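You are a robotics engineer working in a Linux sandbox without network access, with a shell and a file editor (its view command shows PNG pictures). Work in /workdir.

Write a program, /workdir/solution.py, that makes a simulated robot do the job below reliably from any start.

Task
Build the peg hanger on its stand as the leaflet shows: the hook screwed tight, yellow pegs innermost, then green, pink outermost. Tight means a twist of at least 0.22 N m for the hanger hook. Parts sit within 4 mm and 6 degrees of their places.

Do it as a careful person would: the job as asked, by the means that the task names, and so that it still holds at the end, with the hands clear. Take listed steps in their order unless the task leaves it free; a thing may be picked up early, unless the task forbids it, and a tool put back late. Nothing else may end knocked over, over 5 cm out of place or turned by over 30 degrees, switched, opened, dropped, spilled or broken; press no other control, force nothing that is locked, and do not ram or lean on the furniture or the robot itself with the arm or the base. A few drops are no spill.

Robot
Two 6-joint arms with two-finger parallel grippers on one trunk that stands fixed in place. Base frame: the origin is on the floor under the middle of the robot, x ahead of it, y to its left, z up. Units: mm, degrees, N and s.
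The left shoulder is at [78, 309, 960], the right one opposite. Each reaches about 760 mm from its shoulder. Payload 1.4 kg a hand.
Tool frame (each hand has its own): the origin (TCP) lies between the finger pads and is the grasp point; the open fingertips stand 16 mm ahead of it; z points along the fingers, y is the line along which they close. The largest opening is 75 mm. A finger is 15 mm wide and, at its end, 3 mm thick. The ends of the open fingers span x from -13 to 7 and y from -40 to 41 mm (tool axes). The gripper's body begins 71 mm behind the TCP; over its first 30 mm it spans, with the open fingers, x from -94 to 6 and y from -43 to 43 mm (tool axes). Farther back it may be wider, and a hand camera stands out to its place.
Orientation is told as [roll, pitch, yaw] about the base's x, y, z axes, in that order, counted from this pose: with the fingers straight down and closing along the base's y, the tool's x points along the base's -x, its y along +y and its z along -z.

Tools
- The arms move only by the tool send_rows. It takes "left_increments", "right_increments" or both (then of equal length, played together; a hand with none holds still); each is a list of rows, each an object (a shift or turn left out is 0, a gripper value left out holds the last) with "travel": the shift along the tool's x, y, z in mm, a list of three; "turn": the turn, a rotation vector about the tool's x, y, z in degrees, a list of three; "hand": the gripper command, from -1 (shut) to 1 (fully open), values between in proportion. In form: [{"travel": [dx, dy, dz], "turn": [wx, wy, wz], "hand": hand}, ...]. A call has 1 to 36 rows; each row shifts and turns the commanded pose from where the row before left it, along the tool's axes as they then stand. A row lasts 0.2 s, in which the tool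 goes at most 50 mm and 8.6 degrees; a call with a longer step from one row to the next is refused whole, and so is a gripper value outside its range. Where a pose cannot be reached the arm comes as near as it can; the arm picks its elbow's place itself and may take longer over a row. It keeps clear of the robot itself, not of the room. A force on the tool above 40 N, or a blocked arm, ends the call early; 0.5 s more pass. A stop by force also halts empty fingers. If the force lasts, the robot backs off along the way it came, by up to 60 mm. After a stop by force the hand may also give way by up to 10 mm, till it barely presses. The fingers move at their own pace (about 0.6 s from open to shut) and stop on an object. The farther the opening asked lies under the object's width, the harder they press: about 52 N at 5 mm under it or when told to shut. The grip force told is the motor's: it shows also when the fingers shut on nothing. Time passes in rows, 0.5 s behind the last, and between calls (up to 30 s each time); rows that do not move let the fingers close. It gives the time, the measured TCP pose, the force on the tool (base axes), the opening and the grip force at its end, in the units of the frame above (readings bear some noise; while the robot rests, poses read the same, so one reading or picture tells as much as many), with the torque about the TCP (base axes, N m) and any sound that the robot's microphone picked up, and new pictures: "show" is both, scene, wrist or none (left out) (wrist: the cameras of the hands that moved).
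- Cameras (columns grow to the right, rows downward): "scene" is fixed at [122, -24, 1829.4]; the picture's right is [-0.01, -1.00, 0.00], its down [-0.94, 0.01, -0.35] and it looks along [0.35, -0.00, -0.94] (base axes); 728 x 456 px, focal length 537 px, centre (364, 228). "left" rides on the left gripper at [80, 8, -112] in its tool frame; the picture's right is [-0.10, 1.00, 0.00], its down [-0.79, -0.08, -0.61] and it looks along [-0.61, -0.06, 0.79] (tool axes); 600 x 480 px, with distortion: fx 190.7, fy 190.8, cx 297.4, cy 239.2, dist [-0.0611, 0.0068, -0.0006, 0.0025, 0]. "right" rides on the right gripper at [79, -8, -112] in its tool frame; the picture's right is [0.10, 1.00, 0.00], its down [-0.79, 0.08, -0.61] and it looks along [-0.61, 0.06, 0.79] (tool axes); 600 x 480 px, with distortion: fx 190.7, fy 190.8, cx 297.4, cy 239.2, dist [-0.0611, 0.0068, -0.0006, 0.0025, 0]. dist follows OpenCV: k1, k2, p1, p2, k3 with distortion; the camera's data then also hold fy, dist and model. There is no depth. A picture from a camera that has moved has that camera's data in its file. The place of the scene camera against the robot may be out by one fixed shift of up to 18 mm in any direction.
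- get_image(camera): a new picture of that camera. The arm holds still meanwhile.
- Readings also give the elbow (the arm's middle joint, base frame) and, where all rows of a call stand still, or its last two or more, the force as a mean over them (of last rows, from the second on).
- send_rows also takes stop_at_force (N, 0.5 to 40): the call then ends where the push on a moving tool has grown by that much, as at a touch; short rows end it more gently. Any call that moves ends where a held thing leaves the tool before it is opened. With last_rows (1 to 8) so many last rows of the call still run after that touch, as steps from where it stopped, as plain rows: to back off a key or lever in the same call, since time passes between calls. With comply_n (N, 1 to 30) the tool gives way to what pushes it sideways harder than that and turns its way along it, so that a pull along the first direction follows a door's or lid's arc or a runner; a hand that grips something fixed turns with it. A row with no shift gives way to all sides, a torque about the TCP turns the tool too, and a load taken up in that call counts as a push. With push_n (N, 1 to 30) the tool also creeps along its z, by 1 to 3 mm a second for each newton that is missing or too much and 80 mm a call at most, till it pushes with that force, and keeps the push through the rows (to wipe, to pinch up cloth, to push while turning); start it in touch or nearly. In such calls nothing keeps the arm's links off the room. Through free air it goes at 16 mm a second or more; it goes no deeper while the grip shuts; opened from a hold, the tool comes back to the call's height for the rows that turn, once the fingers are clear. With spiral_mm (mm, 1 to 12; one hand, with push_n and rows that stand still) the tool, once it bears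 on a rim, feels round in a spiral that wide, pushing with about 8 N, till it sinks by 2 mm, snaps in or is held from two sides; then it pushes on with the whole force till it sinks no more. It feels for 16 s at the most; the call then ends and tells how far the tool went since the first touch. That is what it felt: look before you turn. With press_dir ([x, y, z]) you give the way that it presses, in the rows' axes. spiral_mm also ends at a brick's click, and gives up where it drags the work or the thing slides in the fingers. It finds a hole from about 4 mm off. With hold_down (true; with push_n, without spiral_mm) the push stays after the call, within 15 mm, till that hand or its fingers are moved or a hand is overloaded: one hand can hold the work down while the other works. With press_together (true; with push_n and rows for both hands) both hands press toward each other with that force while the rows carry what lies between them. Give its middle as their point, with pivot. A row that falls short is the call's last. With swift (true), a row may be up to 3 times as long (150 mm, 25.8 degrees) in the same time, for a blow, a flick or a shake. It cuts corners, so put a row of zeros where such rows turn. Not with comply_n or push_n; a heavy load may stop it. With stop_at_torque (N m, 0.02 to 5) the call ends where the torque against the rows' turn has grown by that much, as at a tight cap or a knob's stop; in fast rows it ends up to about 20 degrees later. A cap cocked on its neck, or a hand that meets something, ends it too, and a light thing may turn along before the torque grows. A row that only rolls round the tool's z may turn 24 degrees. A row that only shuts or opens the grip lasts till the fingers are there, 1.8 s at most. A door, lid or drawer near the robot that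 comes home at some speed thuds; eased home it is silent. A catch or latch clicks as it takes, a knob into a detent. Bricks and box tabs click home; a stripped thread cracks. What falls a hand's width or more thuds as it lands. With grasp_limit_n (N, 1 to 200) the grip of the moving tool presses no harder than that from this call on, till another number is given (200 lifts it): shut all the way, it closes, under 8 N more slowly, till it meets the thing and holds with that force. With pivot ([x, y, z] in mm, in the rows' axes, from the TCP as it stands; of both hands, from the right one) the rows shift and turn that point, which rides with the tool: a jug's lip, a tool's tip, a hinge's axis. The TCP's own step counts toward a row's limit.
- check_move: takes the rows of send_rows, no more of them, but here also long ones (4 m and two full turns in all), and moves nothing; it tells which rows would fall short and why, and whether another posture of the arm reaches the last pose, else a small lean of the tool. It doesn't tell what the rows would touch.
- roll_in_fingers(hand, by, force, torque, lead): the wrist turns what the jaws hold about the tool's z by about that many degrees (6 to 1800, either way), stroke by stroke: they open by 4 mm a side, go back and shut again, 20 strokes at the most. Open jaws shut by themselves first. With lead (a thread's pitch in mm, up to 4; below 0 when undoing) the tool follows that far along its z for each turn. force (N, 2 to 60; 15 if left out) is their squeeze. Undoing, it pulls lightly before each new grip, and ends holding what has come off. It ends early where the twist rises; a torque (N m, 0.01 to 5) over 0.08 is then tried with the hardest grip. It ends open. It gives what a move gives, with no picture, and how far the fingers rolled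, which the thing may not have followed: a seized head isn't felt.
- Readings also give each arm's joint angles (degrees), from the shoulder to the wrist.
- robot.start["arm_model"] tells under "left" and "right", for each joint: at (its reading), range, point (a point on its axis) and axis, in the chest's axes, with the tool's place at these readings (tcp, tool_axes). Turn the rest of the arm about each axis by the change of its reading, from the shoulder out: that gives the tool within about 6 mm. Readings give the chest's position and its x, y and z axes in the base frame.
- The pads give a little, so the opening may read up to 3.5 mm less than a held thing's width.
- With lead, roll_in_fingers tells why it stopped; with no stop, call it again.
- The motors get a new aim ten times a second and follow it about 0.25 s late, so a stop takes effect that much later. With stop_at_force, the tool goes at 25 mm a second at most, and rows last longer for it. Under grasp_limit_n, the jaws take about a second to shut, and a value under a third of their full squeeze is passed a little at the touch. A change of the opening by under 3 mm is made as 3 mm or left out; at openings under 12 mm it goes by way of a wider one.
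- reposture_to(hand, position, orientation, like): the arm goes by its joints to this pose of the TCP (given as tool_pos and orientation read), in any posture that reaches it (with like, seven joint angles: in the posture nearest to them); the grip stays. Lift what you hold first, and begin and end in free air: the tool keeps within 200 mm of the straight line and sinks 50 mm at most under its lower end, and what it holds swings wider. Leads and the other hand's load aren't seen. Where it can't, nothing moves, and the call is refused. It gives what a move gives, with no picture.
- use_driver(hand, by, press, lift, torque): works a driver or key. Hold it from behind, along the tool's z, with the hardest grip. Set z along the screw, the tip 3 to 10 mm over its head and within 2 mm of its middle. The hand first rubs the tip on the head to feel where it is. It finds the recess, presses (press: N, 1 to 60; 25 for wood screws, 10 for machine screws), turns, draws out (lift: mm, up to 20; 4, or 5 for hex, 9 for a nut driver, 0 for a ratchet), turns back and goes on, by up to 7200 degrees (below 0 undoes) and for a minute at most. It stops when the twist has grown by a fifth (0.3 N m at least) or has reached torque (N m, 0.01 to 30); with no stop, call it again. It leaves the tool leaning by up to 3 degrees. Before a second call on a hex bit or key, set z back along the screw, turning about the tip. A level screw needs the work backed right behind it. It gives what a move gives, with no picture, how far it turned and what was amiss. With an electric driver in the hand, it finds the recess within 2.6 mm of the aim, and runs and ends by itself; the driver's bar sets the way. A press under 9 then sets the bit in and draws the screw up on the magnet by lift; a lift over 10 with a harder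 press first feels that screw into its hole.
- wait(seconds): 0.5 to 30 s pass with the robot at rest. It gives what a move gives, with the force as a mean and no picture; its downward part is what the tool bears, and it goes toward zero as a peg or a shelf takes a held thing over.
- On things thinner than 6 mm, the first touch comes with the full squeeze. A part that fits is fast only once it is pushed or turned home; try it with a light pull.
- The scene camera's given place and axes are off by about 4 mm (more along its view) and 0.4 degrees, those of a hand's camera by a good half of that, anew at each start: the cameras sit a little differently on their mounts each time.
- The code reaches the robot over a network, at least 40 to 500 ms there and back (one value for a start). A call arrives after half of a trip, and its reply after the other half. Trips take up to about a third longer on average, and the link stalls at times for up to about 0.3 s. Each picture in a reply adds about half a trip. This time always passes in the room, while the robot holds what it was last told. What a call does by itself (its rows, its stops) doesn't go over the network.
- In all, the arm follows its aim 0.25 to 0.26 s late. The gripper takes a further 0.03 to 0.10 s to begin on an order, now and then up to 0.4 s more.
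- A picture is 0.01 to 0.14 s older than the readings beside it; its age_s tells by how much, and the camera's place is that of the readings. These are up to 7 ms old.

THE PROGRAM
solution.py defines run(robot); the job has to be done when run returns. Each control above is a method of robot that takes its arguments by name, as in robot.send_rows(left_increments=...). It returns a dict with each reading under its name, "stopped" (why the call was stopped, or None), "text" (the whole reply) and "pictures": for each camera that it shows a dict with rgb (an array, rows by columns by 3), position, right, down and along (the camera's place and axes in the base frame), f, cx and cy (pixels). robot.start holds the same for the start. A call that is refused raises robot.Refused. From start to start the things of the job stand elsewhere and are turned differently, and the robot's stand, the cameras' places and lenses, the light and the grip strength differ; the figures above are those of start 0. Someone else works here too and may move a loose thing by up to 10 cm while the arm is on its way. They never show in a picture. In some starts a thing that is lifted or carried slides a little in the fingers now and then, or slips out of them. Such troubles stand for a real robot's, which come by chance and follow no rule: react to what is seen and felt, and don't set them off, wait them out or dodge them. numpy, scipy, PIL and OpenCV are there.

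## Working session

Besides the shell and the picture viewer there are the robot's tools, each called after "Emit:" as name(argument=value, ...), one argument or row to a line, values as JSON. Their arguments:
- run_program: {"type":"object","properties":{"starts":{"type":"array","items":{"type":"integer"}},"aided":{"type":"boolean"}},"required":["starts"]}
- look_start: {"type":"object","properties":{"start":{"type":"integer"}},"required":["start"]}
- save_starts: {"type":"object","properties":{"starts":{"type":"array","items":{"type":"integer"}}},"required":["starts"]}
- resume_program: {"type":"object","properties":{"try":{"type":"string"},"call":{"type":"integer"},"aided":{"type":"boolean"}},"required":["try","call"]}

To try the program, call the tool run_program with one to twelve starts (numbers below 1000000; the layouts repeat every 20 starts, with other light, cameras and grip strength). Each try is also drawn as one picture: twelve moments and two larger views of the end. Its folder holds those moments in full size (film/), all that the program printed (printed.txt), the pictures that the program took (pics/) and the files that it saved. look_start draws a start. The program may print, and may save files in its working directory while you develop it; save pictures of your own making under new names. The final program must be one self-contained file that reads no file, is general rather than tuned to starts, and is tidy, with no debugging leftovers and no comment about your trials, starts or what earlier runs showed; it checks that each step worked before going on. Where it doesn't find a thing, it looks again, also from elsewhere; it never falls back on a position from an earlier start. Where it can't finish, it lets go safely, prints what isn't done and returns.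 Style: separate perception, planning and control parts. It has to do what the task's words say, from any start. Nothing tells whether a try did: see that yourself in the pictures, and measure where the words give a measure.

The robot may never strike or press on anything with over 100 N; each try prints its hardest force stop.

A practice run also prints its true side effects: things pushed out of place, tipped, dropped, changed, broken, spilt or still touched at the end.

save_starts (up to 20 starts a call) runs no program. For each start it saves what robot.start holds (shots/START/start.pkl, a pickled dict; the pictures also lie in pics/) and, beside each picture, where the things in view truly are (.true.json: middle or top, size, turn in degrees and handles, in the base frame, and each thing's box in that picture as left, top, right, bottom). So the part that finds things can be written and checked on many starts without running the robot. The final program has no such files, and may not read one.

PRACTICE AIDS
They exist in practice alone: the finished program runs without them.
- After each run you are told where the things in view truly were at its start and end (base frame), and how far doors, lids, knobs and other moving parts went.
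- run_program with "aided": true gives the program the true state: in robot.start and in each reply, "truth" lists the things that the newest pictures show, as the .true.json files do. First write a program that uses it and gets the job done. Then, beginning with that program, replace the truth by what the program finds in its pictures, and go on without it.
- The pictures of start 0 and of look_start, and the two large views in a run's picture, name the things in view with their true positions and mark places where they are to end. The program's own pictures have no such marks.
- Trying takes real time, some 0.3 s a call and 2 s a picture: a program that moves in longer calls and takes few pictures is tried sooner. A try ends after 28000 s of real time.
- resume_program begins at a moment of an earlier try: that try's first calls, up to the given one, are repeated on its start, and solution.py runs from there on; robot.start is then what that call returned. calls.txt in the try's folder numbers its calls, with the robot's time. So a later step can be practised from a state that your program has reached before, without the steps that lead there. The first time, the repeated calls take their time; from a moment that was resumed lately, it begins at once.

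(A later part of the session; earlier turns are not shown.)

```bash
cd /workdir && grep -n -B32 -A22 -m1 "SETBACK" runs/028_start71/log.txt | grep -v "  miss" | cut -c1-220; echo; echo =====67; awk '/DUMP.*put_the_hook_on_the_hub_1 /{f=1} f' runs/028_start67/log.txt | grep -v "  miss" | head -50 | cut -c1-220
```

```text
169-   see #51 | stand 0.83/0.4/126 2.4 X4 | arm 0.81/1.0/161 0.7 X1 | arm 0.86/0.3/34 0.3 X1 | arm 0.76/0.7/266 4.3 X33
170-[293] pick [-0.    0.67 -4.09  0.22 -0.25  0.26] [-0.34  0.53 -0.24  0.26 -0.16 -0.2 ]
173-   see #52 | stand 0.86/0.5/126 1.8 X3 | arm 0.82/1.0/161 0.6 X2 | arm 0.73/0.3/33 0.4 X2 | arm 0.74/0.6/259 3.7 X26
174-[300] pick [-0.81  2.45  1.21  0.15 -0.28  0.23] [-0.6   0.59 -0.22  0.16 -0.28 -0.26]
176-   see #53 | stand 0.87/0.5/125 2.1 X4 | arm 0.76/1.0/159 0.8 X1 | arm 0.76/0.3/34 0.3 X2 | arm 0.71/0.6/260 3.1 X17
177-[303] pick [-0.95  3.22  1.65  0.31 -0.3   0.3 ] [-0.86  0.28  0.05  0.1  -0.24 -0.29]
179-   see #54 | stand 0.84/0.5/124 1.8 X4 | arm 0.84/1.0/157 0.4 X0 | arm 0.84/0.3/34 0.1 X1 | arm 0.69/0.6/261 2.2 X9
180-[306] pick [ 0.24  0.94  0.7   0.25 -0.08  0.19] [-0.95  0.15  0.17  0.12 -0.17 -0.3 ]
181-[308] shut 18.90 19.70
182-   see #55 | stand 0.82/0.6/171 3.7 X7 | arm 0.89/0.6/117 0.5 X0
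183-[312] grip [-0.33  0.22 -1.01 -0.04  0.29 -0.45]
185-   see #56 | stand 0.89/0.3/81 1.3 X1 | hub 0.89/0.8/166 1.5 X5 | arm 0.88/0.9/405 1.6 X4 | arm 0.91/0.9/364 0.6 X2 | arm 0.81/0.6/109 0.2 X0
188-   see #57 | stand 0.90/0.3/88 1.2 X2 | hub 0.89/0.7/169 0.7 X1 | arm 0.89/0.9/411 1.0 X2 | arm 0.92/0.9/369 0.1 X0 | arm 0.81/0.6/107 0.6 X1
189-[325] hover [-0.14 -1.34 26.91] [-0.11  0.47 -0.26]
190-   see #58 | stand 0.88/0.3/91 1.0 X4 | hub 0.93/0.7/175 1.1 X22 | arm 0.85/0.9/422 0.6 X2 | arm 0.87/0.9/380 0.4 X1 | arm 0.80/0.6/102 0.3 X1
191-[329] sink 0 [ 4.46 -3.85 21.56] [ 2.64 -3.36 -0.08] [ 1.53  1.2  -4.39 -1.97  2.2  -0.17]
192-   see #59 | stand 0.87/0.3/88 1.3 X8 | hub 0.92/0.7/175 1.1 X5 | arm 0.87/0.9/435 0.9 X2 | arm 0.91/0.9/387 0.2 X1 | arm 0.79/0.6/103 1.4 X3
193-[332] sink 0 [ 4.52 -3.43 21.83] [ 0.24  0.17 -0.17] [ 0.91  1.08 -2.54 -1.4   1.15 -0.21]
194-   see #60 | stand 0.83/0.3/92 1.5 X10 | hub 0.92/0.7/191 0.9 X9 | arm 0.87/0.9/425 0.6 X2 | arm 0.89/0.9/410 0.3 X1 | arm 0.81/0.6/96 0.1 X1
195-[335] sink 1 [10.1  -0.76 16.23] [-0.29  0.35  0.18] [ 0.14  0.21  0.72 -0.01 -0.44 -0.39]
196-   see #61 | stand 0.81/0.4/124 1.6 X19 | hub 0.88/0.8/195 1.1 X9 | arm 0.85/0.8/406 0.4 X2 | arm 0.85/0.9/411 0.3 X1 | arm 0.72/0.5/76 0.3 X1
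197-[338] sink 0 [10.36 -0.16  2.46] [-0.16 -0.46  0.23] [-0.44 -0.64  3.49  1.34 -1.48 -0.47]
198-[342] TEXT right ['heard: thud']
199-   see #62 | stand 0.93/0.3/80 0.8 X4 | hub 0.89/0.7/157 0.6 X2 | arm 0.12/0.9/119 1.4 X4 | arm 0.87/0.9/399 0.7 X1 | arm 0.94/0.9/354 0.3 X1 | arm 0.09/0.9/123 1.9 X3 | arm 0.10/0.3/169 3.9 X23
200:[346] SETBACK the blue arm did not stay where it was put
201-[346] DUMP d0149_put_the_arms_into_the_hub_5 call 149 real 232 cpu 32
202-[346] FIND ['blue arm']
204-   see #63
205-[360] FOUND blue arm [630.76  64.27 775.93] [0. 0. 1.] 63.63 
206-[360] PLAN blue arm left -5.10 29.80 [459.53 341.05 776.21] [400.   200.   759.48] False [-0.22 -0.22 -0.95]
208-   see #64 | stand - | arm 0.89/1.0/252 1.1 X2 | hook 0.85/1.0/238 0.7 X2 | arm -
209-[370] pick [ -1.1    4.15 -41.98  -0.03   0.01   0.07] [-0.01  0.01 -0.01 -0.01  0.01  0.01]
211-   see #65 | stand - | arm 0.81/0.9/256 1.0 X2 | hook 0.81/0.6/169 0.7 X1 | arm -
212-[374] pick [ 2.65  0.   -4.23 -0.2  -0.47  0.03] [-0.04  0.04 -0.03 -0.02  0.01  0.01]
214-   see #66 | stand - | arm 0.84/0.9/274 0.8 X2 | hook 0.83/0.7/174 0.8 X1 | arm -
215-[377] pick [-0.57  0.71 -0.85 -0.16 -0.01  0.18] [-0.05  0.05 -0.04 -0.02  0.03  0.02]
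216-[379] shut 28.80 29.80
217-   see #67 | stand - | arm 0.87/0.7/240 1.3 X1
218-[383] grip [ 0.53 -0.16  2.    0.22  0.81 -0.16]
220-   see #68 | stand 0.83/0.3/80 1.0 X1 | arm 0.95/0.7/241 2.0 X10
221-   see #69 | stand 0.81/0.4/93 0.7 X1 | arm 0.90/1.0/259 2.2 X2 | arm 0.84/0.7/310 1.3 X8
222-[404] PLACED blue arm [1.28 1.05 1.92 0.12 0.76 0.03]

=====67
[571] DUMP d0230_put_the_hook_on_the_hub_1 call 230 real 353 cpu 42
[571] PLAN white hook left -1.66 44 [737.55 242.23 738.53] [521.38   8.83 875.12] True [ 0.73  0.21 -0.66]
   see #87 | hook 0.60/1.0/229 2.1 X10 | arm 0.95/0.3/105 2.4 X6
[576] pick [ 22.07  -7.73 -44.9   -0.16  -0.27  -0.22] [ 0.22  0.17 -0.04 -0.18  0.26 -0.08]
   see #88 | hook 0.57/1.0/241 10.6 X84 | arm 0.73/0.3/126 17.3 X42
[581] pick [  9.07   1.48 -11.21  -0.54   0.39  -0.31] [10.58  0.62 -2.29 -0.87  0.41 -0.36]
[581] SETBACK the white hook has moved
[581] DUMP d0234_put_the_hook_on_the_hub_2 call 234 real 358 cpu 42
[586] PLAN white hook left -1.93 44 [747.74 242.01 736.23] [521.29   8.91 875.08] True [ 0.78  0.23 -0.59]
   see #89 | hook 0.56/1.0/237 9.8 X33 | arm 0.87/0.3/136 8.4 X5
[589] pick [ 15.93 -13.8  -51.44   0.03  -0.06   3.26] [-10.1  -10.37   1.88  -0.06  -0.13   2.62]
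[589] SETBACK the white hook has moved
[589] DUMP d0238_put_the_hook_on_the_hub_3 call 238 real 361 cpu 43
[593] PLAN white hook left -1.64 44 [737.86 231.78 738.13] [521.29   8.99 875.09] True [ 0.73  0.21 -0.66]
   see #90 | hook 0.63/1.0/230 9.4 X14 | arm 0.98/0.4/124 1.8 X4
[596] pick [ 25.07  -0.12 -47.23   0.08  -0.12  -0.02] [-1.11  3.79 -0.4   0.01  0.6  -0.46]
   see #91 | hook 0.59/1.0/235 11.5 X63 | arm 0.89/0.2/110 12.2 X37
[601] pick [11.57  3.56 -1.88 -0.08 -1.36 -0.25] [ 8.29  7.09 -2.52 -0.07 -0.05 -0.6 ]
[601] SETBACK the white hook has moved
[601] DUMP d0244_put_the_hook_on_the_hub_4 call 244 real 366 cpu 44
[606] PLAN white hook left -1.85 44 [746.18 238.76 735.61] [521.34   9.22 875.1 ] True [ 0.78  0.23 -0.59]
   see #92 | hook 0.55/1.0/248 9.8 X29 | arm 0.90/0.3/119 3.3 X5
[609] pick [ 14.04 -10.32 -48.62   0.13   0.47   2.2 ] [-9.24 -3.58  2.96  0.26  0.41  1.66]
[609] SETBACK the white hook has moved
[609] DUMP d0248_put_the_hook_on_the_hub_5 call 248 real 369 cpu 44
[613] PLAN white hook left -1.61 44 [736.62 235.56 738.53] [521.37   9.24 875.1 ] True [ 0.73  0.21 -0.66]
   see #93 | hook 0.55/1.0/223 4.8 X8 | arm 0.81/0.3/109 3.2 X7
[616] pick [ 25.94  -5.3  -41.37  -0.15  -1.13  -0.82] [-0.52  0.45 -0.77 -0.17  0.22 -1.21]
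   see #94 | hook 0.49/1.0/253 9.0 X56
[621] pick [-1.05 -0.   -7.24  0.18 -0.12  0.06] [-0.52  0.45 -0.77 -0.17  0.22 -1.21]
[621] SETBACK the white hook has moved
[621] DUMP d0254_put_the_hook_on_the_hub_6 call 254 real 374 cpu 45
[627] PLAN white hook left -1.65 44 [735.86 235.77 737.75] [521.4    9.34 875.1 ] True [ 0.72  0.21 -0.66]
   see #95 | hook 0.53/1.0/223 3.9 X12 | arm 0.99/0.4/148 2.3 X6
[629] SETBACK the white hook is not where it was
[629] DUMP d0258_put_the_hook_on_the_hub_7 call 258 real 383 cpu 48
[636] FIND ['white hook']
   see #96
[645] FOUND white hook [737.39 241.22 740.02] [ 0. -0.  1.] 64.10 
[645] PLAN white hook left -1.73 44 [737.39 241.22 740.02] [521.4    9.35 875.09] True [ 0.72  0.21 -0.66]
   see #97 | hook 0.47/1.0/220 4.7 X8 | arm 0.99/0.4/150 2.6 X8
[655] SETBACK the white hook is not where it was
[655] DUMP d0266_put_the_hook_on_the_hub_8 call 266 real 395 cpu 53
[662] FIND ['white hook']
   see #98
[671] FOUND white hook [737.12 241.05 740.01] [ 0. -0.  1.] 63.54 
[671] PLAN white hook left -1.75 44 [737.12 241.05 740.01] [521.4    9.34 875.08] True [ 0.72  0.21 -0.66]
   see #99 | hook 0.57/1.0/222 2.7 X9305 | arm 0.99/0.4/160 3.7 X7
[681] pick [  31.35  -15.25  -48.79   -1.77   -0.84 -174.42] [   7.85   -7.84   -2.77   -0.42   -0.46 -174.65]
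[681] SETBACK the white hook has moved
```

```bash
cd /workdir && cat dev/vw.py; awk '/DUMP.*put_the_hook_on_the_hub_1 /{f=1} f' runs/028_start72/log.txt | grep -v "  miss" | head -40 | cut -c1-200;  awk '/DUMP.*put_the_hook_on_the_hub_1 /{f=1} f' runs/028_start66/log.txt | grep -v "  miss" | head -22 | cut -c1-200; python3 dev/vw.py 3 3 210,70,390,250 runs/028_start67 87r 88r 94r 87 88 94
```

```text
"""usage: vw.py cols scale crop dir n n n...  (n: overlay, nr: raw), crop in 1x upright pixels"""
import sys;sys.path.insert(0,'/workdir/dev')
from lib import *
cols,sc=int(sys.argv[1]),float(sys.argv[2]);c=[int(x) for x in sys.argv[3].split(',')];ims=[];D=sys.argv[4]
for n in sys.argv[5:]:
    if '.' in n:im=cv2.imread(f'{D}/{n}')[...,::-1];im=cv2.resize(im,None,fx=sc,fy=sc,interpolation=cv2.INTER_CUBIC)
    else:
        v,d=loadview(f"{D}/v{int(n.rstrip('r')):03d}.pkl");im=cv2.resize(d['rgb'],None,fx=sc,fy=sc,interpolation=cv2.INTER_CUBIC)
        for i,(name,col,M,h,u) in enumerate(d['things']):
            if u and n[-1]!='r':
                for p in v.project(apply(M,Matcher(v,PARTS[name],col,screens_of(d,i)).features(M).points)):cv2.circle(im,tuple(np.round(((p+.5)*sc-.5)*16).astype(int)),10,(255,0,0),-1,cv2.LINE_AA,4)
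        if v.camera!='scene':im=im[::-1,::-1]
    im=np.ascontiguousarray(im[int(c[1]*sc):int(c[3]*sc),int(c[0]*sc):int(c[2]*sc)]);cv2.putText(im,n,(3,14),0,.5,(255,0,0),1);ims.append(im)
tile(ims,cols,'/workdir/v/a.png')
[651] DUMP d0253_put_the_hook_on_the_hub_1 call 253 real 426 cpu 50
[651] PLAN white hook left -2.10 44 [750.76 311.01 739.98] [532.8   -2.86 875.  ] True [ 0.79  0.2  -0.58]
   see #101 | hook 0.55/1.0/227 2.4 X2
[658] SETBACK the white hook is not where it was
[658] DUMP d0255_put_the_hook_on_the_hub_2 call 255 real 432 cpu 52
[664] FIND ['white hook']
   see #102
[672] FOUND white hook [750.69 311.24 739.99] [-0. -0.  1.] -88.29 
[672] PLAN white hook left -2.12 44 [750.69 311.24 739.99] [532.8   -2.85 875.  ] True [ 0.79  0.2  -0.58]
   see #103 | hook 0.52/1.0/235 0.6 X1
[682] SETBACK the white hook is not where it was
[682] DUMP d0261_put_the_hook_on_the_hub_3 call 261 real 443 cpu 56
[689] FIND ['white hook']
   see #104
[697] FOUND white hook [750.73 311.33 739.99] [-0. -0.  1.] -88.37 
[697] PLAN white hook left -2.13 44 [750.73 311.33 739.99] [532.81  -2.84 875.01] True [ 0.79  0.2  -0.58]
   see #105 | hook 0.50/1.0/231 1.6 X2
[707] SETBACK the white hook is not where it was
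[707] DUMP d0267_put_the_hook_on_the_hub_4 call 267 real 457 cpu 60
[714] FIND ['white hook']
   see #106
[722] FOUND white hook [750.77 311.43 740.  ] [-0. -0.  1.] -88.52 
[722] PLAN white hook left -2.13 44 [750.77 311.43 740.  ] [532.81  -2.83 875.01] True [ 0.79  0.2  -0.58]
   see #107 | hook 0.48/1.0/227 1.3 X3
[732] SETBACK the white hook is not where it was
[732] DUMP d0273_put_the_hook_on_the_hub_5 call 273 real 469 cpu 64
[738] FIND ['white hook']
   see #108
[746] FOUND white hook [750.72 311.37 739.99] [-0. -0.  1.] -88.26 
[746] PLAN white hook left -2.13 44 [750.72 311.37 739.99] [532.81  -2.82 875.01] True [ 0.79  0.2  -0.58]
   see #109 | hook 0.61/1.0/226 1.7 X1
[756] pick [ 27.69   0.69 -43.5    0.1   -0.44  -0.06] [ 0.34  0.41 -0.07  0.08  0.04 -0.37]
   see #110 | hook 0.53/1.0/259 1.5 X2
[762] pick [-1.72 -0.13 -5.9  -0.1   0.12  0.43] [ 0.34  0.41 -0.07  0.08  0.04 -0.37]
[762] SETBACK the white hook has moved
[762] DUMP d0281_put_the_hook_on_the_hub_6 call 281 real 480 cpu 66
[768] PLAN white hook left -2.14 44 [751.03 311.82 739.92] [532.82  -2.82 875.03] True [ 0.79  0.2  -0.58]
   see #111 | hook 0.59/1.0/236 0.9 X2
[771] pick [ 24.98   1.33 -52.53   0.06   0.22   1.1 ] [-0.04 -0.08 -0.04  0.02 -0.08  0.55]
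   see #112 | hook 0.61/1.0/253 1.6 X4
[534] DUMP d0207_put_the_hook_on_the_hub_1 call 207 real 325 cpu 39
[534] PLAN white hook left -2.64 44 [742.82 328.73 738.89] [535.89   0.56 874.82] True [ 0.74  0.19 -0.65]
   see #80 | hook 0.56/1.0/225 2.7 X2
[539] pick [ 22.72   4.68 -48.06   0.26  -0.06   0.14] [-0.05  0.02  0.   -0.01  0.01 -0.04]
   see #81 | hook 0.58/1.0/258 0.7 X1
[545] pick [-2.27 -2.41 -9.07 -0.04  0.27 -0.13] [-0.14  0.    0.01 -0.03  0.   -0.04]
   see #82 | hook 0.53/1.0/248 0.4 X3
[554] pick [-0.07 -0.89 -0.75  0.03  0.15 -0.15] [-0.14  0.    0.01 -0.03  0.   -0.04]
[554] SETBACK the white hook has moved
[554] DUMP d0215_put_the_hook_on_the_hub_2 call 215 real 334 cpu 40
[560] PLAN white hook left -2.60 44 [742.68 328.7  738.9 ] [535.84   0.44 874.83] True [ 0.74  0.19 -0.65]
   see #83 | hook 0.53/1.0/226 0.7 X0
[563] SETBACK the white hook is not where it was
[563] DUMP d0219_put_the_hook_on_the_hub_3 call 219 real 340 cpu 42
[569] FIND ['white hook']
   see #84
[576] FOUND white hook [742.99 328.41 739.99] [-0.  0.  1.] -78.74 
[576] PLAN white hook left -2.61 44 [742.99 328.41 739.99] [535.84   0.44 874.83] True [ 0.74  0.19 -0.65]
   see #85 | hook 0.56/1.0/222 1.3 X1
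[585] pick [ 25.2    2.9  -48.89  -0.01  -0.16  -1.34] [-0.01  0.11 -0.09  0.03 -0.03 -1.16]
   see #86 | hook 0.59/1.0/252 1.5 X2
[590] pick [-0.54  0.23 -5.12  0.17 -0.16  0.49] [-0.05  0.22 -0.16  0.03 -0.1  -0.55]
```

View /workdir/v/a.png

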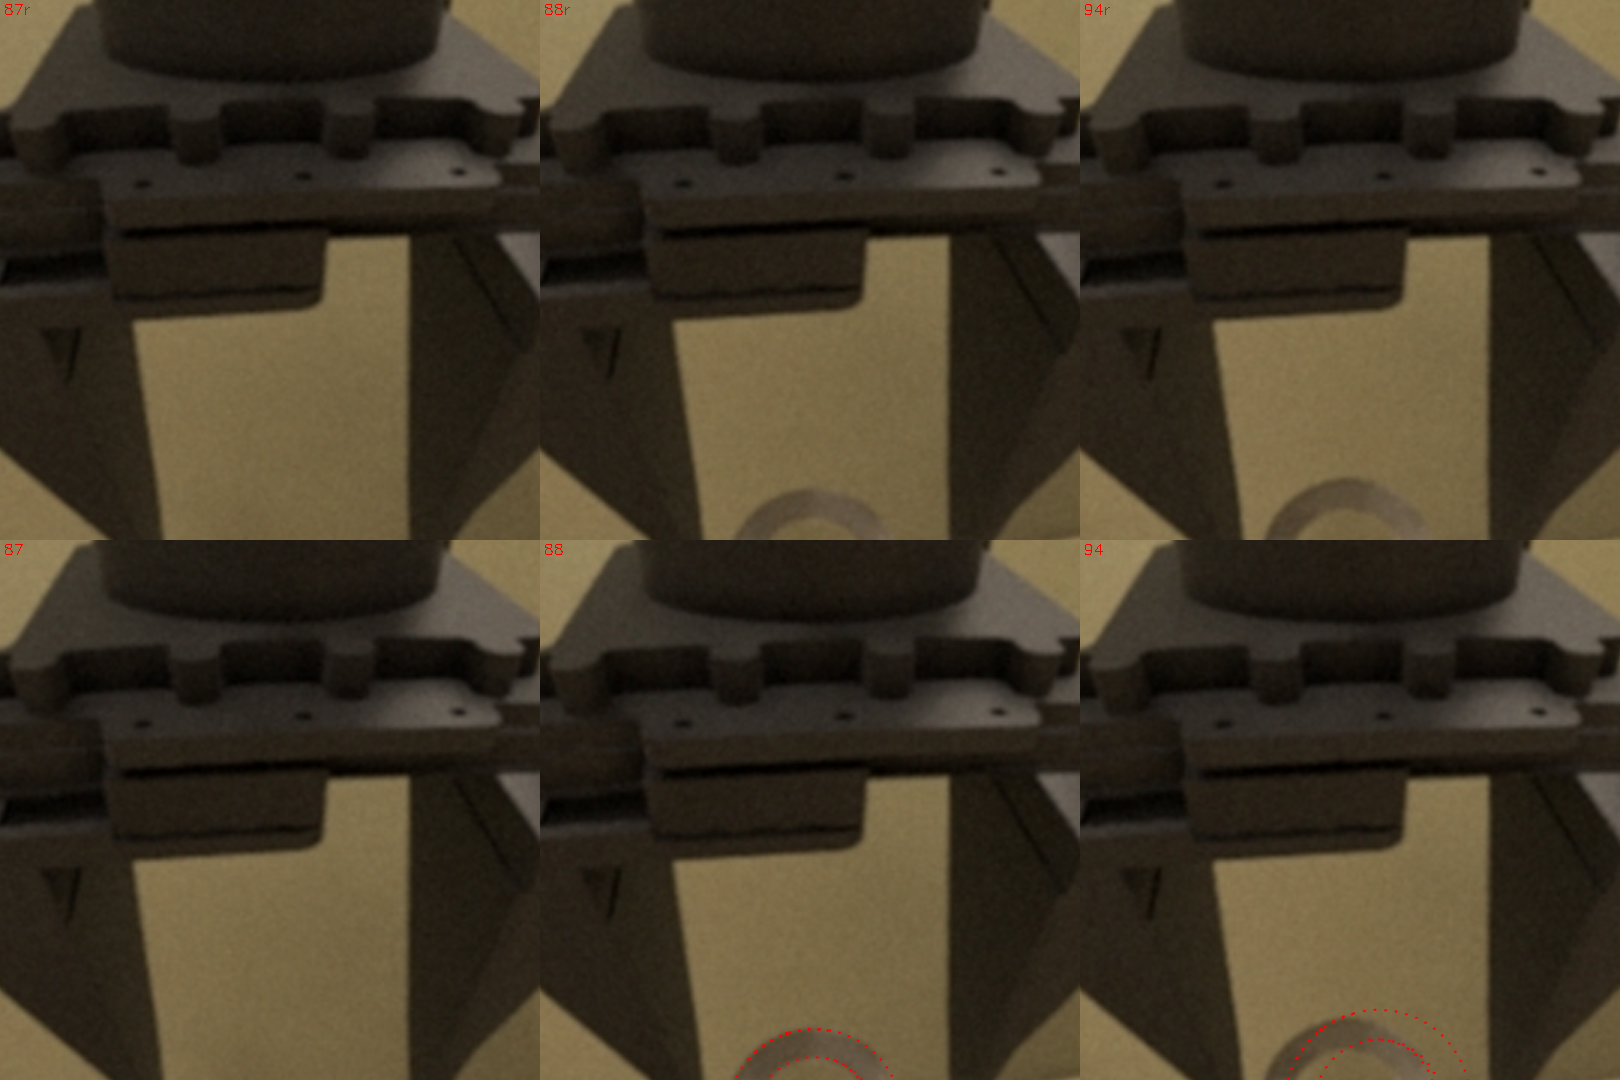

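```bash
cd /workdir && python3 dev/vw.py 4 2.6 240,220,390,400 runs/028_start67 87r 88r 89r 94r 87 88 89 94 && cp v/a.png v/b.png && python3 dev/vw.py 4 2.6 240,220,390,400 runs/028_start72 101r 107r 110r 112r 101 107 110 112
```

```text
(no output)
```

View /workdir/v/b.png

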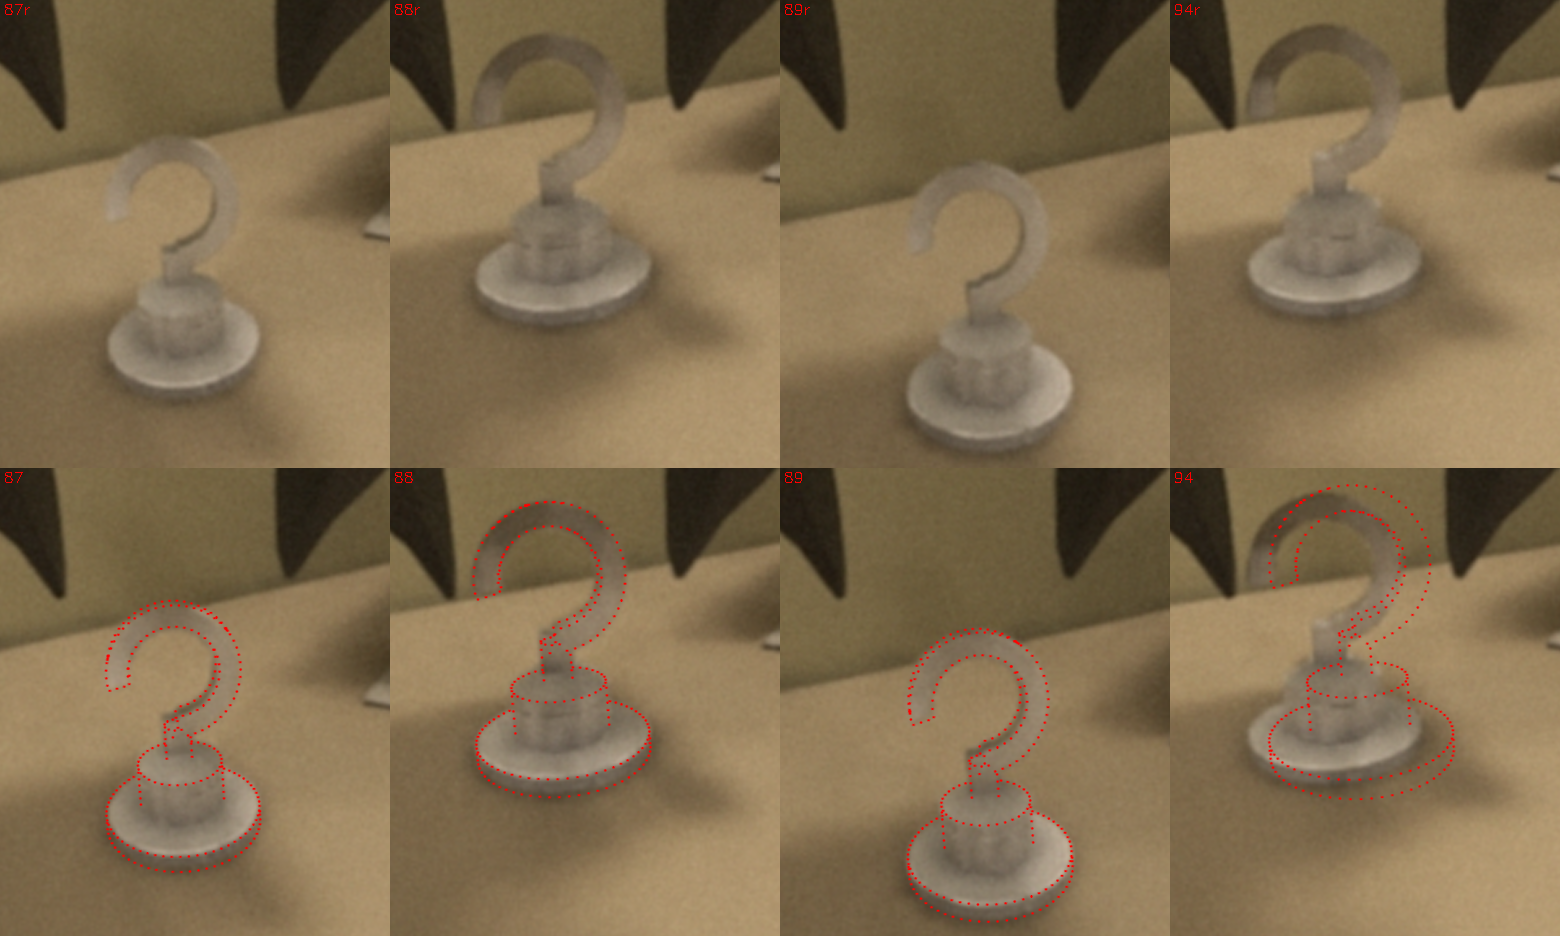

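View /workdir/v/a.png

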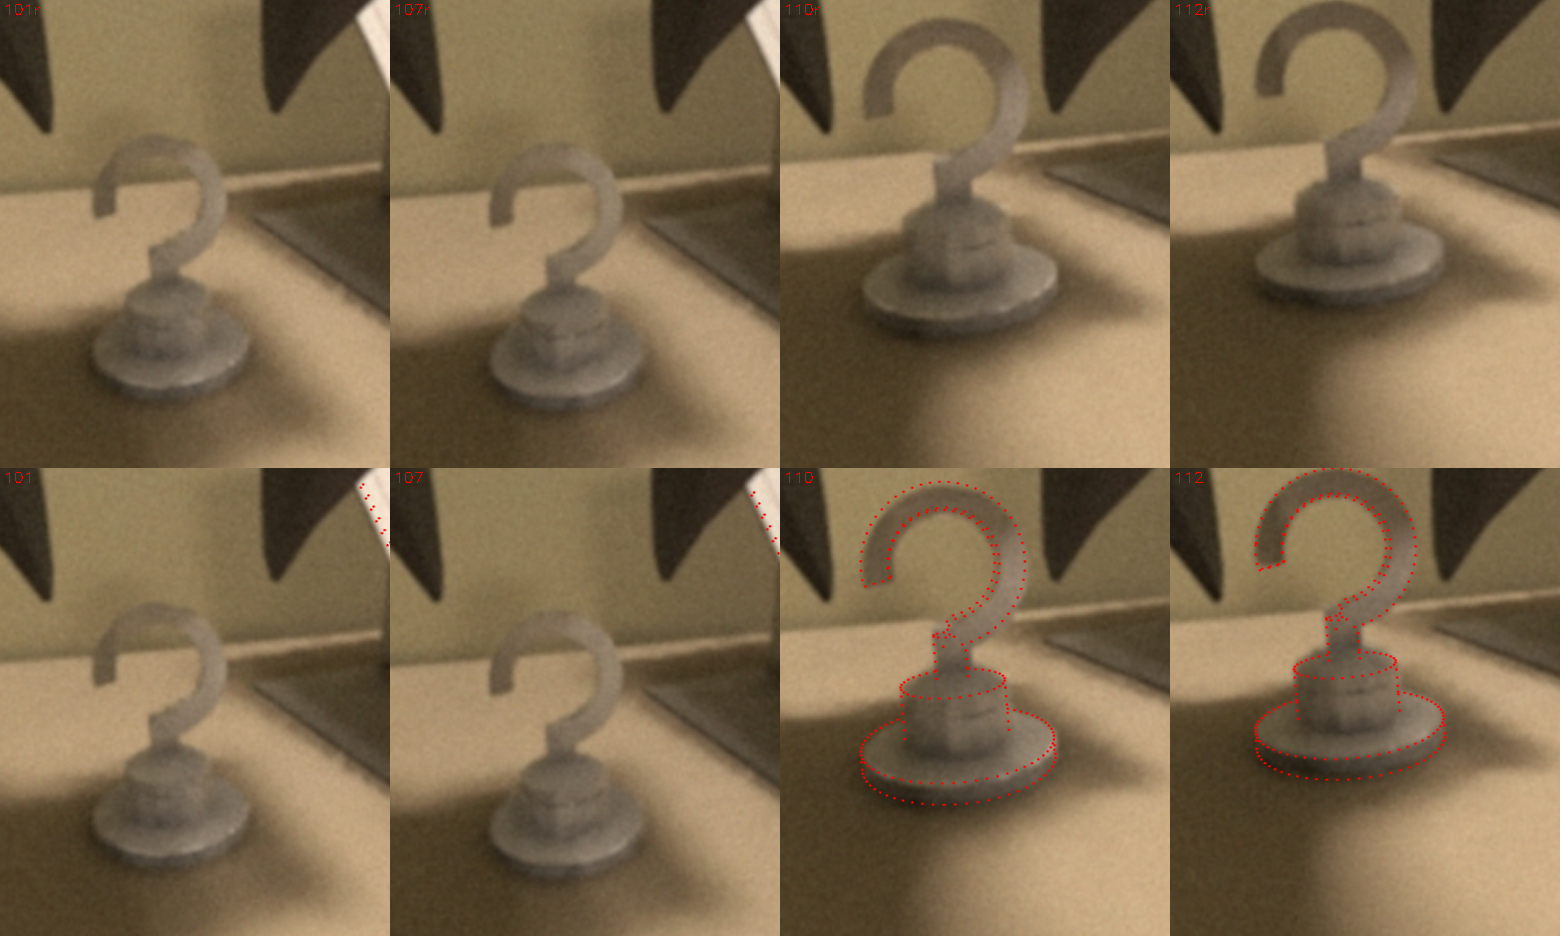

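```bash
cd /workdir && awk '/DUMP.*put_the_hook_on_the_hub_1 /{f=1} f' runs/028_start67/log.txt | head -44 | grep -v "PLAN\|DUMP" | cut -c1-200; echo; grep -n "X[0-9][0-9]" runs/028_start67/log.txt | head -50 | cut -c1-180; echo; sed -n 160,198p runs/028_start71/log.txt | cut -c1-200
```

```text
[576]   miss left [-1.15  0.5   4.76 -0.03 -0.38 -0.07] [-0.  0.  0.] [  2.55  59.25  57.05   6.85  72.29 -17.59]
   see #87 | hook 0.60/1.0/229 2.1 X10 | arm 0.95/0.3/105 2.4 X6
[576] pick [ 22.07  -7.73 -44.9   -0.16  -0.27  -0.22] [ 0.22  0.17 -0.04 -0.18  0.26 -0.08]
[581]   miss left [-1.86  1.26 -4.57  0.2   0.3   0.14] [-0.55  0.24  2.27] [  3.44  71.09  44.14   7.9   72.75 -16.94]
   see #88 | hook 0.57/1.0/241 10.6 X84 | arm 0.73/0.3/126 17.3 X42
[581] pick [  9.07   1.48 -11.21  -0.54   0.39  -0.31] [10.58  0.62 -2.29 -0.87  0.41 -0.36]
[581] SETBACK the white hook has moved
[589]   miss left [ 1.87  0.36 -2.12  0.04 -0.02  0.04] [-1.14  0.64  0.71] [  1.48  59.31  61.02  -1.91  69.23 -16.15]
   see #89 | hook 0.56/1.0/237 9.8 X33 | arm 0.87/0.3/136 8.4 X5
[589] pick [ 15.93 -13.8  -51.44   0.03  -0.06   3.26] [-10.1  -10.37   1.88  -0.06  -0.13   2.62]
[589] SETBACK the white hook has moved
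[596]   miss left [ 2.48  0.28  3.44 -0.02 -0.57 -0.01] [-0.45  0.71 -0.04] [  3.69  58.98  57.84   5.53  74.19 -14.52]
   see #90 | hook 0.63/1.0/230 9.4 X14 | arm 0.98/0.4/124 1.8 X4
[596] pick [ 25.07  -0.12 -47.23   0.08  -0.12  -0.02] [-1.11  3.79 -0.4   0.01  0.6  -0.46]
[601]   miss left [ 0.64 -1.14  4.54 -0.07 -0.54 -0.17] [0.07 0.74 0.66] [  4.08  70.9   44.58   7.43  74.18 -14.52]
   see #91 | hook 0.59/1.0/235 11.5 X63 | arm 0.89/0.2/110 12.2 X37
[601] pick [11.57  3.56 -1.88 -0.08 -1.36 -0.25] [ 8.29  7.09 -2.52 -0.07 -0.05 -0.6 ]
[601] SETBACK the white hook has moved
[609]   miss left [-1.35  0.85 -1.4  -0.01 -0.16 -0.18] [0.35 0.46 1.75] [  2.16  58.11  63.79  -4.4   71.38 -14.25]
   see #92 | hook 0.55/1.0/248 9.8 X29 | arm 0.90/0.3/119 3.3 X5
[609] pick [ 14.04 -10.32 -48.62   0.13   0.47   2.2 ] [-9.24 -3.58  2.96  0.26  0.41  1.66]
[609] SETBACK the white hook has moved
[616]   miss left [ 2.67 -1.04 10.56 -0.14 -1.21 -0.03] [-0.01  0.64  1.33] [  3.53  58.68  58.01   5.81  75.06 -13.98]
   see #93 | hook 0.55/1.0/223 4.8 X8 | arm 0.81/0.3/109 3.2 X7
[616] pick [ 25.94  -5.3  -41.37  -0.15  -1.13  -0.82] [-0.52  0.45 -0.77 -0.17  0.22 -1.21]
[621]   miss left [-1.67 -1.33 -1.98  0.07 -0.13 -0.03] [0.55 0.32 2.77] [  4.06  70.62  45.14   7.02  74.49 -14.28]
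   see #94 | hook 0.49/1.0/253 9.0 X56
[621] pick [-1.05 -0.   -7.24  0.18 -0.12  0.06] [-0.52  0.45 -0.77 -0.17  0.22 -1.21]
[621] SETBACK the white hook has moved
[629]   miss left [ 1.95 -0.51  1.78  0.06 -0.74 -0.07] [0.27 0.09 2.29] [  3.12  59.15  57.1    6.69  73.8  -14.94]
   see #95 | hook 0.53/1.0/223 3.9 X12 | arm 0.99/0.4/148 2.3 X6
[629] SETBACK the white hook is not where it was

37:   see #6 | stand 0.88/1.0/113 50.0 X12 | leaflet 0.93/0.6/100 10.8 X14 | hub 0.61/1.0/52 3.3 X4 | arm 0.77/1.0/155 5.3 X8 | arm 0.80/1.0/182 2.4 X5 | arm 0.66/1.0/134 2.9 X5 | 
39:   see #7 | stand 0.88/0.7/53 20.1 X15 | leaflet 0.97/0.7/108 2.4 X9 | hub 0.76/1.0/57 3.4 X7 | hook 0.75/1.0/89 6.6 X2863 | arm 0.91/1.0/216 3.7 X11 | arm 0.90/1.0/263 1.1 X5 |
51:   see #11 | hub 0.50/1.0/128 6.2 X12 | hook 0.72/0.8/99 7.3 X9 | arm 0.77/0.8/316 4.2 X15
63:   see #14 | hub 0.67/1.0/144 2.1 X3 | hook 0.71/0.6/89 2.2 X4 | arm 0.68/0.5/179 1.9 X11
68:   see #15 | hub 0.77/1.0/146 1.4 X2 | hook 0.67/0.5/82 1.2 X2 | arm 0.70/0.4/168 1.8 X15
93:   see #23 | arm 0.92/1.0/311 7.4 X24 | arm 0.81/0.9/305 1.8 X3 | arm 0.81/0.8/265 1.7 X10
96:   see #24 | arm 0.86/1.0/369 3.7 X14 | arm 0.79/0.8/360 0.9 X4 | arm 0.89/0.8/323 1.7 X10
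99:   see #25 | arm 0.91/1.0/388 2.4 X10 | arm 0.80/0.8/377 0.5 X4 | arm 0.93/0.7/323 1.4 X6
112:   see #29 | stand 0.85/0.7/236 5.8 X21 | arm 0.91/0.9/373 0.1 X1
113:   see #30 | stand 0.88/0.7/211 3.3 X15 | arm 0.90/1.0/294 1.0 X1 | hub 0.90/0.4/147 0.4 X3
136:   see #38 | stand 0.83/0.4/137 1.7 X12 | hub 0.82/1.0/210 0.7 X2 | arm 0.71/0.4/71 0.5 X2
138:   see #39 | stand 0.78/0.4/104 0.9 X2 | hub 0.82/1.0/174 1.5 X10 | arm 0.71/0.9/129 4.0 X5
144:   see #40 | arm 0.88/1.0/339 3.4 X11 | arm 0.83/0.9/358 0.6 X7 | arm 0.90/1.0/338 0.9 X4
165:   see #47 | stand 0.87/0.3/52 1.0 X2 | hub 0.17/0.3/28 2.3 X19 | arm 0.56/0.8/84 3.9 X13 | arm 0.79/0.9/371 0.2 X2
167:   see #48 | stand 0.86/0.3/51 0.2 X1 | hub 0.48/0.3/38 1.6 X8 | arm 0.61/0.6/66 2.2 X6 | arm 0.87/0.9/379 0.7 X39
231:   see #67 | arm 0.84/1.0/319 3.5 X18
271:   see #81 | stand 0.90/0.7/140 1.4 X2 | hub 0.75/0.4/43 0.6 X2 | arm 0.32/0.3/24 0.2 X0 | arm 0.86/0.9/259 0.8 X5 | arm 0.67/0.6/92 0.8 X2 | arm 0.77/0.7/291 0.6 X15
273:   see #82 | stand 0.84/0.7/118 0.7 X1 | hub 0.47/0.4/46 0.9 X1 | arm 0.83/1.0/332 3.6 X2 | arm 0.55/0.4/39 2.9 X4 | arm 0.84/0.9/235 0.9 X12 | arm 0.88/0.8/121 1.1 X4
299:   see #87 | hook 0.60/1.0/229 2.1 X10 | arm 0.95/0.3/105 2.4 X6
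302:   see #88 | hook 0.57/1.0/241 10.6 X84 | arm 0.73/0.3/126 17.3 X42
308:   see #89 | hook 0.56/1.0/237 9.8 X33 | arm 0.87/0.3/136 8.4 X5
314:   see #90 | hook 0.63/1.0/230 9.4 X14 | arm 0.98/0.4/124 1.8 X4
317:   see #91 | hook 0.59/1.0/235 11.5 X63 | arm 0.89/0.2/110 12.2 X37
323:   see #92 | hook 0.55/1.0/248 9.8 X29 | arm 0.90/0.3/119 3.3 X5
332:   see #94 | hook 0.49/1.0/253 9.0 X56
338:   see #95 | hook 0.53/1.0/223 3.9 X12 | arm 0.99/0.4/148 2.3 X6
356:   see #99 | hook 0.57/1.0/222 2.7 X9305 | arm 0.99/0.4/160 3.7 X7
362:   see #100 | hook 0.63/1.0/233 1.8 X7 | arm 0.83/0.3/115 1.1 X16
365:   see #101 | hook 0.50/1.0/244 7.2 X29
374:   see #103 | hook 0.60/1.0/254 7.6 X36
379:   see #104 | hook 0.55/1.0/245 9.8 X29
385:   see #105 | hook 0.56/1.0/243 16.6 X78 | arm 0.68/0.3/112 13.2 X19
400:   see #108 | hook 0.50/1.0/224 4.4 X13 | arm 0.99/0.4/149 1.6 X5
409:   see #110 | hook 0.49/1.0/225 5.2 X16 | arm 0.99/0.4/143 1.3 X4
418:   see #112 | hook 0.62/1.0/230 5.0 X10190 | arm 0.79/0.4/141 3.4 X6

   see #49 | stand 0.85/0.4/80 0.9 X1 | arm 0.90/1.0/261 2.1 X2 | arm - | arm 0.88/0.6/298 2.1 X4
[271] PLACED blue arm [ 1.82  1.32  1.77  0.08  0.86 -0.35]
[271] DUMP d0116_put_the_arms_into_the_hub_4 call 116 real 183 cpu 24
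[271] PLAN blue arm right -1.45 19.70 [401.82 201.32 761.24] [599.54  67.34 860.66] True [ 0.45  0.45 -0.77]
[278]   miss left [-2.22  0.93 -1.19  0.11 -0.2   0.2 ] [ 0. -0.  0.] [-55.   5.  95.  80.  90.   0.]
[289]   miss right [ 0.05  3.4   2.52  0.43 -0.35  0.06] [0. 0. 0.] [56.96 49.65 76.37 23.14 93.91  7.39]
   see #50 | stand 0.86/0.6/165 5.7 X10 | arm 0.86/1.0/157 2.5 X2 | arm 0.81/0.3/38 1.0 X2 | arm 0.86/0.8/270 3.7 X28
[289] pick [  7.95  13.08 -33.48   0.97  -0.38  -0.01] [-0.04  0.3  -0.2   0.26 -0.02 -0.11]
[293]   miss right [ 0.14 -0.95  1.2   0.1  -0.13  0.15] [0.02 1.69 1.25] [56.75 55.16 73.79 19.76 93.66  7.42]
   see #51 | stand 0.83/0.4/126 2.4 X4 | arm 0.81/1.0/161 0.7 X1 | arm 0.86/0.3/34 0.3 X1 | arm 0.76/0.7/266 4.3 X33
[293] pick [-0.    0.67 -4.09  0.22 -0.25  0.26] [-0.34  0.53 -0.24  0.26 -0.16 -0.2 ]
[297]   miss right [-2.   -1.52 -1.37 -0.02  0.17 -0.04] [0.07 1.16 1.6 ] [56.82 55.77 74.   18.86 93.83  7.45]
[300]   miss right [-0.4   1.18  1.03  0.09 -0.16  0.05] [-0.57  0.58  1.05] [56.82 55.77 74.   18.86 93.83  7.45]
   see #52 | stand 0.86/0.5/126 1.8 X3 | arm 0.82/1.0/161 0.6 X2 | arm 0.73/0.3/33 0.4 X2 | arm 0.74/0.6/259 3.7 X26
[300] pick [-0.81  2.45  1.21  0.15 -0.28  0.23] [-0.6   0.59 -0.22  0.16 -0.28 -0.26]
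[303]   miss right [ 0.64  1.4   1.36  0.32 -0.1   0.14] [-0.64  0.88  1.27] [56.9  55.79 73.98 18.85 94.02  7.46]
   see #53 | stand 0.87/0.5/125 2.1 X4 | arm 0.76/1.0/159 0.8 X1 | arm 0.76/0.3/34 0.3 X2 | arm 0.71/0.6/260 3.1 X17
[303] pick [-0.95  3.22  1.65  0.31 -0.3   0.3 ] [-0.86  0.28  0.05  0.1  -0.24 -0.29]
[306]   miss right [ 0.29 -0.01  0.45  0.11 -0.07  0.15] [-0.44  1.18  1.54] [57.   55.76 74.08 18.78 94.16  7.47]
   see #54 | stand 0.84/0.5/124 1.8 X4 | arm 0.84/1.0/157 0.4 X0 | arm 0.84/0.3/34 0.1 X1 | arm 0.69/0.6/261 2.2 X9
[306] pick [ 0.24  0.94  0.7   0.25 -0.08  0.19] [-0.95  0.15  0.17  0.12 -0.17 -0.3 ]
[308] shut 18.90 19.70
   see #55 | stand 0.82/0.6/171 3.7 X7 | arm 0.89/0.6/117 0.5 X0
[312] grip [-0.33  0.22 -1.01 -0.04  0.29 -0.45]
[319]   miss right [ 1.8   0.66  3.17  0.25 -0.46  0.03] [-0.    0.01  0.01] [ 30.84  52.36  53.6   35.24  79.69 -15.13]
   see #56 | stand 0.89/0.3/81 1.3 X1 | hub 0.89/0.8/166 1.5 X5 | arm 0.88/0.9/405 1.6 X4 | arm 0.91/0.9/364 0.6 X2 | arm 0.81/0.6/109 0.2 X0
[322]   miss right [ 2.28  0.49  4.    0.49 -0.77  0.18] [0.94 0.35 1.67] [ 30.67  52.46  55.7   33.02  79.1  -14.95]
[325]   miss right [-1.72  0.69 -0.8   0.1  -0.14  0.17] [1.72 0.5  3.04] [ 30.67  52.46  55.7   33.02  79.1  -14.95]
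   see #57 | stand 0.90/0.3/88 1.2 X2 | hub 0.89/0.7/169 0.7 X1 | arm 0.89/0.9/411 1.0 X2 | arm 0.92/0.9/369 0.1 X0 | arm 0.81/0.6/107 0.6 X1
[325] hover [-0.14 -1.34 26.91] [-0.11  0.47 -0.26]
   see #58 | stand 0.88/0.3/91 1.0 X4 | hub 0.93/0.7/175 1.1 X22 | arm 0.85/0.9/422 0.6 X2 | arm 0.87/0.9/380 0.4 X1 | arm 0.80/0.6/102 0.3 X1
[329] sink 0 [ 4.46 -3.85 21.56] [ 2.64 -3.36 -0.08] [ 1.53  1.2  -4.39 -1.97  2.2  -0.17]
   see #59 | stand 0.87/0.3/88 1.3 X8 | hub 0.92/0.7/175 1.1 X5 | arm 0.87/0.9/435 0.9 X2 | arm 0.91/0.9/387 0.2 X1 | arm 0.79/0.6/103 1.4 X3
[332] sink 0 [ 4.52 -3.43 21.83] [ 0.24  0.17 -0.17] [ 0.91  1.08 -2.54 -1.4   1.15 -0.21]
   see #60 | stand 0.83/0.3/92 1.5 X10 | hub 0.92/0.7/191 0.9 X9 | arm 0.87/0.9/425 0.6 X2 | arm 0.89/0.9/410 0.3 X1 | arm 0.81/0.6/96 0.1 X1
[335] sink 1 [10.1  -0.76 16.23] [-0.29  0.35  0.18] [ 0.14  0.21  0.72 -0.01 -0.44 -0.39]
   see #61 | stand 0.81/0.4/124 1.6 X19 | hub 0.88/0.8/195 1.1 X9 | arm 0.85/0.8/406 0.4 X2 | arm 0.85/0.9/411 0.3 X1 | arm 0.72/0.5/76 0.3 X1
[338] sink 0 [10.36 -0.16  2.46] [-0.16 -0.46  0.23] [-0.44 -0.64  3.49  1.34 -1.48 -0.47]
[342] TEXT right ['heard: thud']
```

```bash
cd /workdir && sed -n 235,316p src/a_geometry.py; ls dev
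```

```text
        grid = []
        for solid in self.solids:
            axes = [np.linspace(low + 0.01, high - 0.01, int((high - low) / (2 * self.step)) + 3)
                    for low, high in zip(solid.corners.min(0), solid.corners.max(0))]
            grid.append(np.stack(np.meshgrid(*axes), -1).reshape(-1, 3))
        grid = np.vstack(grid)
        depth = self.depth(grid)
        self.cloud = np.vstack([self.edge_points, grid[(depth > 0) & (depth < 1.5 * self.step)]])
        self.core = np.random.default_rng(0).permutation(grid[depth > 0.8])[:60]
        return self

    def outline(self, eye):
        lines = [line for solid in self.solids for line in solid.flanks(eye, self.step)]
        return map(np.vstack, zip((self.edge_points, self.edge_tangents), *lines))


class Linkage:
    """Kinematics of one arm: a swivel, three parallel hinges and a two-axis wrist."""
    JOINTS = [0, 1, 3, 4, 5, 6]
    SQUARE = np.array([0.0, 0, 90, 0, 90, 0])
    STRAIGHT_ELBOW = 28.0

    def __init__(self, model, chest):
        self.limits = np.array(model["range"], float)[self.JOINTS]
        self.limits[2, 0] = self.STRAIGHT_ELBOW
        self.zero = np.array(model["at"])[self.JOINTS]
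        self.points = np.array(model["point"])[self.JOINTS] + chest
        self.axes = unit(np.array(model["axis"])[self.JOINTS])
        self.tool = pose(nearest_rotation(np.array(model["tool_axes"]).T), np.array(model["tcp"]) + chest)
        tool, self.points, axes = self.chain(self.SQUARE)
        self.zero, self.axes, self.tool = self.SQUARE, axes.round(), pose(tool[:3, :3].round(), tool[:3, 3])
        self.points[:, 1] = self.tool[1, 3] = self.points[:, 1].mean()
        self.points[4, 2] = self.points[5, 2] = self.points[3, 2]
        self.points[2, 0] = self.points[1, 0]
        self.base = self.points[0]
        self.signs = (self.axes * [-Z, Y, Y, Y, Z, -X]).sum(1)

    def chain(self, joints):
        """The tool's pose, and a point on and the direction of each joint's axis."""
        motion, points, axes = np.eye(4), [], []
        for point, axis, turn in zip(self.points, self.axes, rot(self.axes * (joints - self.zero)[:, None])):
            points.append(apply(motion, point))
            axes.append(motion[:3, :3] @ axis)
            motion = motion @ pose(turn, point - turn @ point)
        return motion @ self.tool, np.array(points), np.array(axes)

    def forward(self, joints):
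        return self.chain(joints)[0]

    def jacobian(self, joints):
        tool, points, axes = self.chain(joints)
        return np.vstack([np.cross(axes, tool[:3, 3] - points).T * RAD, axes.T])

    def backward(self, tools):
        """Joint angles for one pose or many; beyond reach, the elbow's angle runs on below straight."""
        base, shoulder, elbow, hinge, wrist, _ = self.points
        rotation = tools[..., :3, :3] @ self.tool[:3, :3].T
        centre = tools[..., :3, 3] + rotation @ (wrist - self.tool[:3, 3]) - base
        swivel = np.arctan2(centre[..., 1], centre[..., 0])
        cos, sin = np.cos(swivel)[..., None], np.sin(swivel)[..., None]
        radial = cos * rotation[..., 0, :] + sin * rotation[..., 1, :]
        sideways = cos * rotation[..., 1, :] - sin * rotation[..., 0, :]
        pitch = np.arctan2(-rotation[..., 2, 0], radial[..., 0])
        link = wrist[0] - hinge[0]
        out = norm(centre[..., :2]) - link * np.cos(pitch) - (shoulder - base)[0]
        up = centre[..., 2] + link * np.sin(pitch) - (shoulder - base)[2]
        upper, fore = norm(elbow - shoulder), norm(hinge - elbow)
        cosine = (out ** 2 + up ** 2 - upper ** 2 - fore ** 2) / (2 * upper * fore)
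        bend = np.arccos(np.clip(cosine, -1, 1))
        raised = np.arctan2(out, up) - np.arctan2(fore * np.sin(bend), upper + fore * np.cos(bend))
        folded = bend + np.arcsin((hinge - elbow)[2] / fore) - np.maximum(cosine - 1, 0)
        angles = np.stack([-swivel, raised, folded, (pitch - raised - folded + 1.5 * np.pi) % (2 * np.pi) - np.pi,
                           np.arccos(np.clip(-sideways[..., 0], -1, 1)),
                           np.arctan2(sideways[..., 2], sideways[..., 1])], -1) / RAD
        return self.SQUARE + self.signs * (angles - self.SQUARE)

    def within(self, joints, margin):
        return np.clip(joints, self.limits[:, 0] + margin, self.limits[:, 1] - margin)

    def room(self, joints):
        """Degrees left to the nearest joint limit."""
        return np.minimum(joints - self.limits[:, 0], self.limits[:, 1] - joints).min(-1)
__pycache__
ba.py
ba0.pkl
ba1.pkl
ba2.pkl
ba3.pkl
build.py
chk.py
col.py
ed.py
fq.py
full.py
h1.py
h2.py
h3.py
h4.py
h5.py
h6.py
h7.py
h8.py
h9.py
held.pkl
hooks.py
kin.py
lib.py
models.py
mont.py
p1.py
p2.py
q1.py
q2.pkl
q2.py
q3.py
reach.py
rob.py
s1.py
s2.py
s20_arms.pkl
s20_c4.pkl
s20_n7.pkl
s20_start.pkl
s20_tight.pkl
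s20_turned.pkl
st.py
t1.py
t10.py
t11.py
t12.py
t13.py
t14.py
t15.py
t16.py
t2.py
t3.py
t4.py
t5.py
t6.py
t7.py
t8.py
t9.py
vis.py
vw.py
yaws.py
zoom.py
```

```bash
cd /workdir && python3 dev/vw.py 3 0.9 0,0,600,480 runs/028_start67 87 88 89 93 94 95; ls runs/028_start67 | grep -v "^v\|^d0"; ls runs/028_start67/film
```

```text
calls.txt
film
film.png
log.txt
pics
printed.txt
solution.py
start.pkl
00_0s.png
01_28s.png
02_63s.png
03_97s.png
04_142s.png
05_214s.png
06_307s.png
07_432s.png
08_609s.png
09_671s.png
10_747s.png
11_822s.png
```

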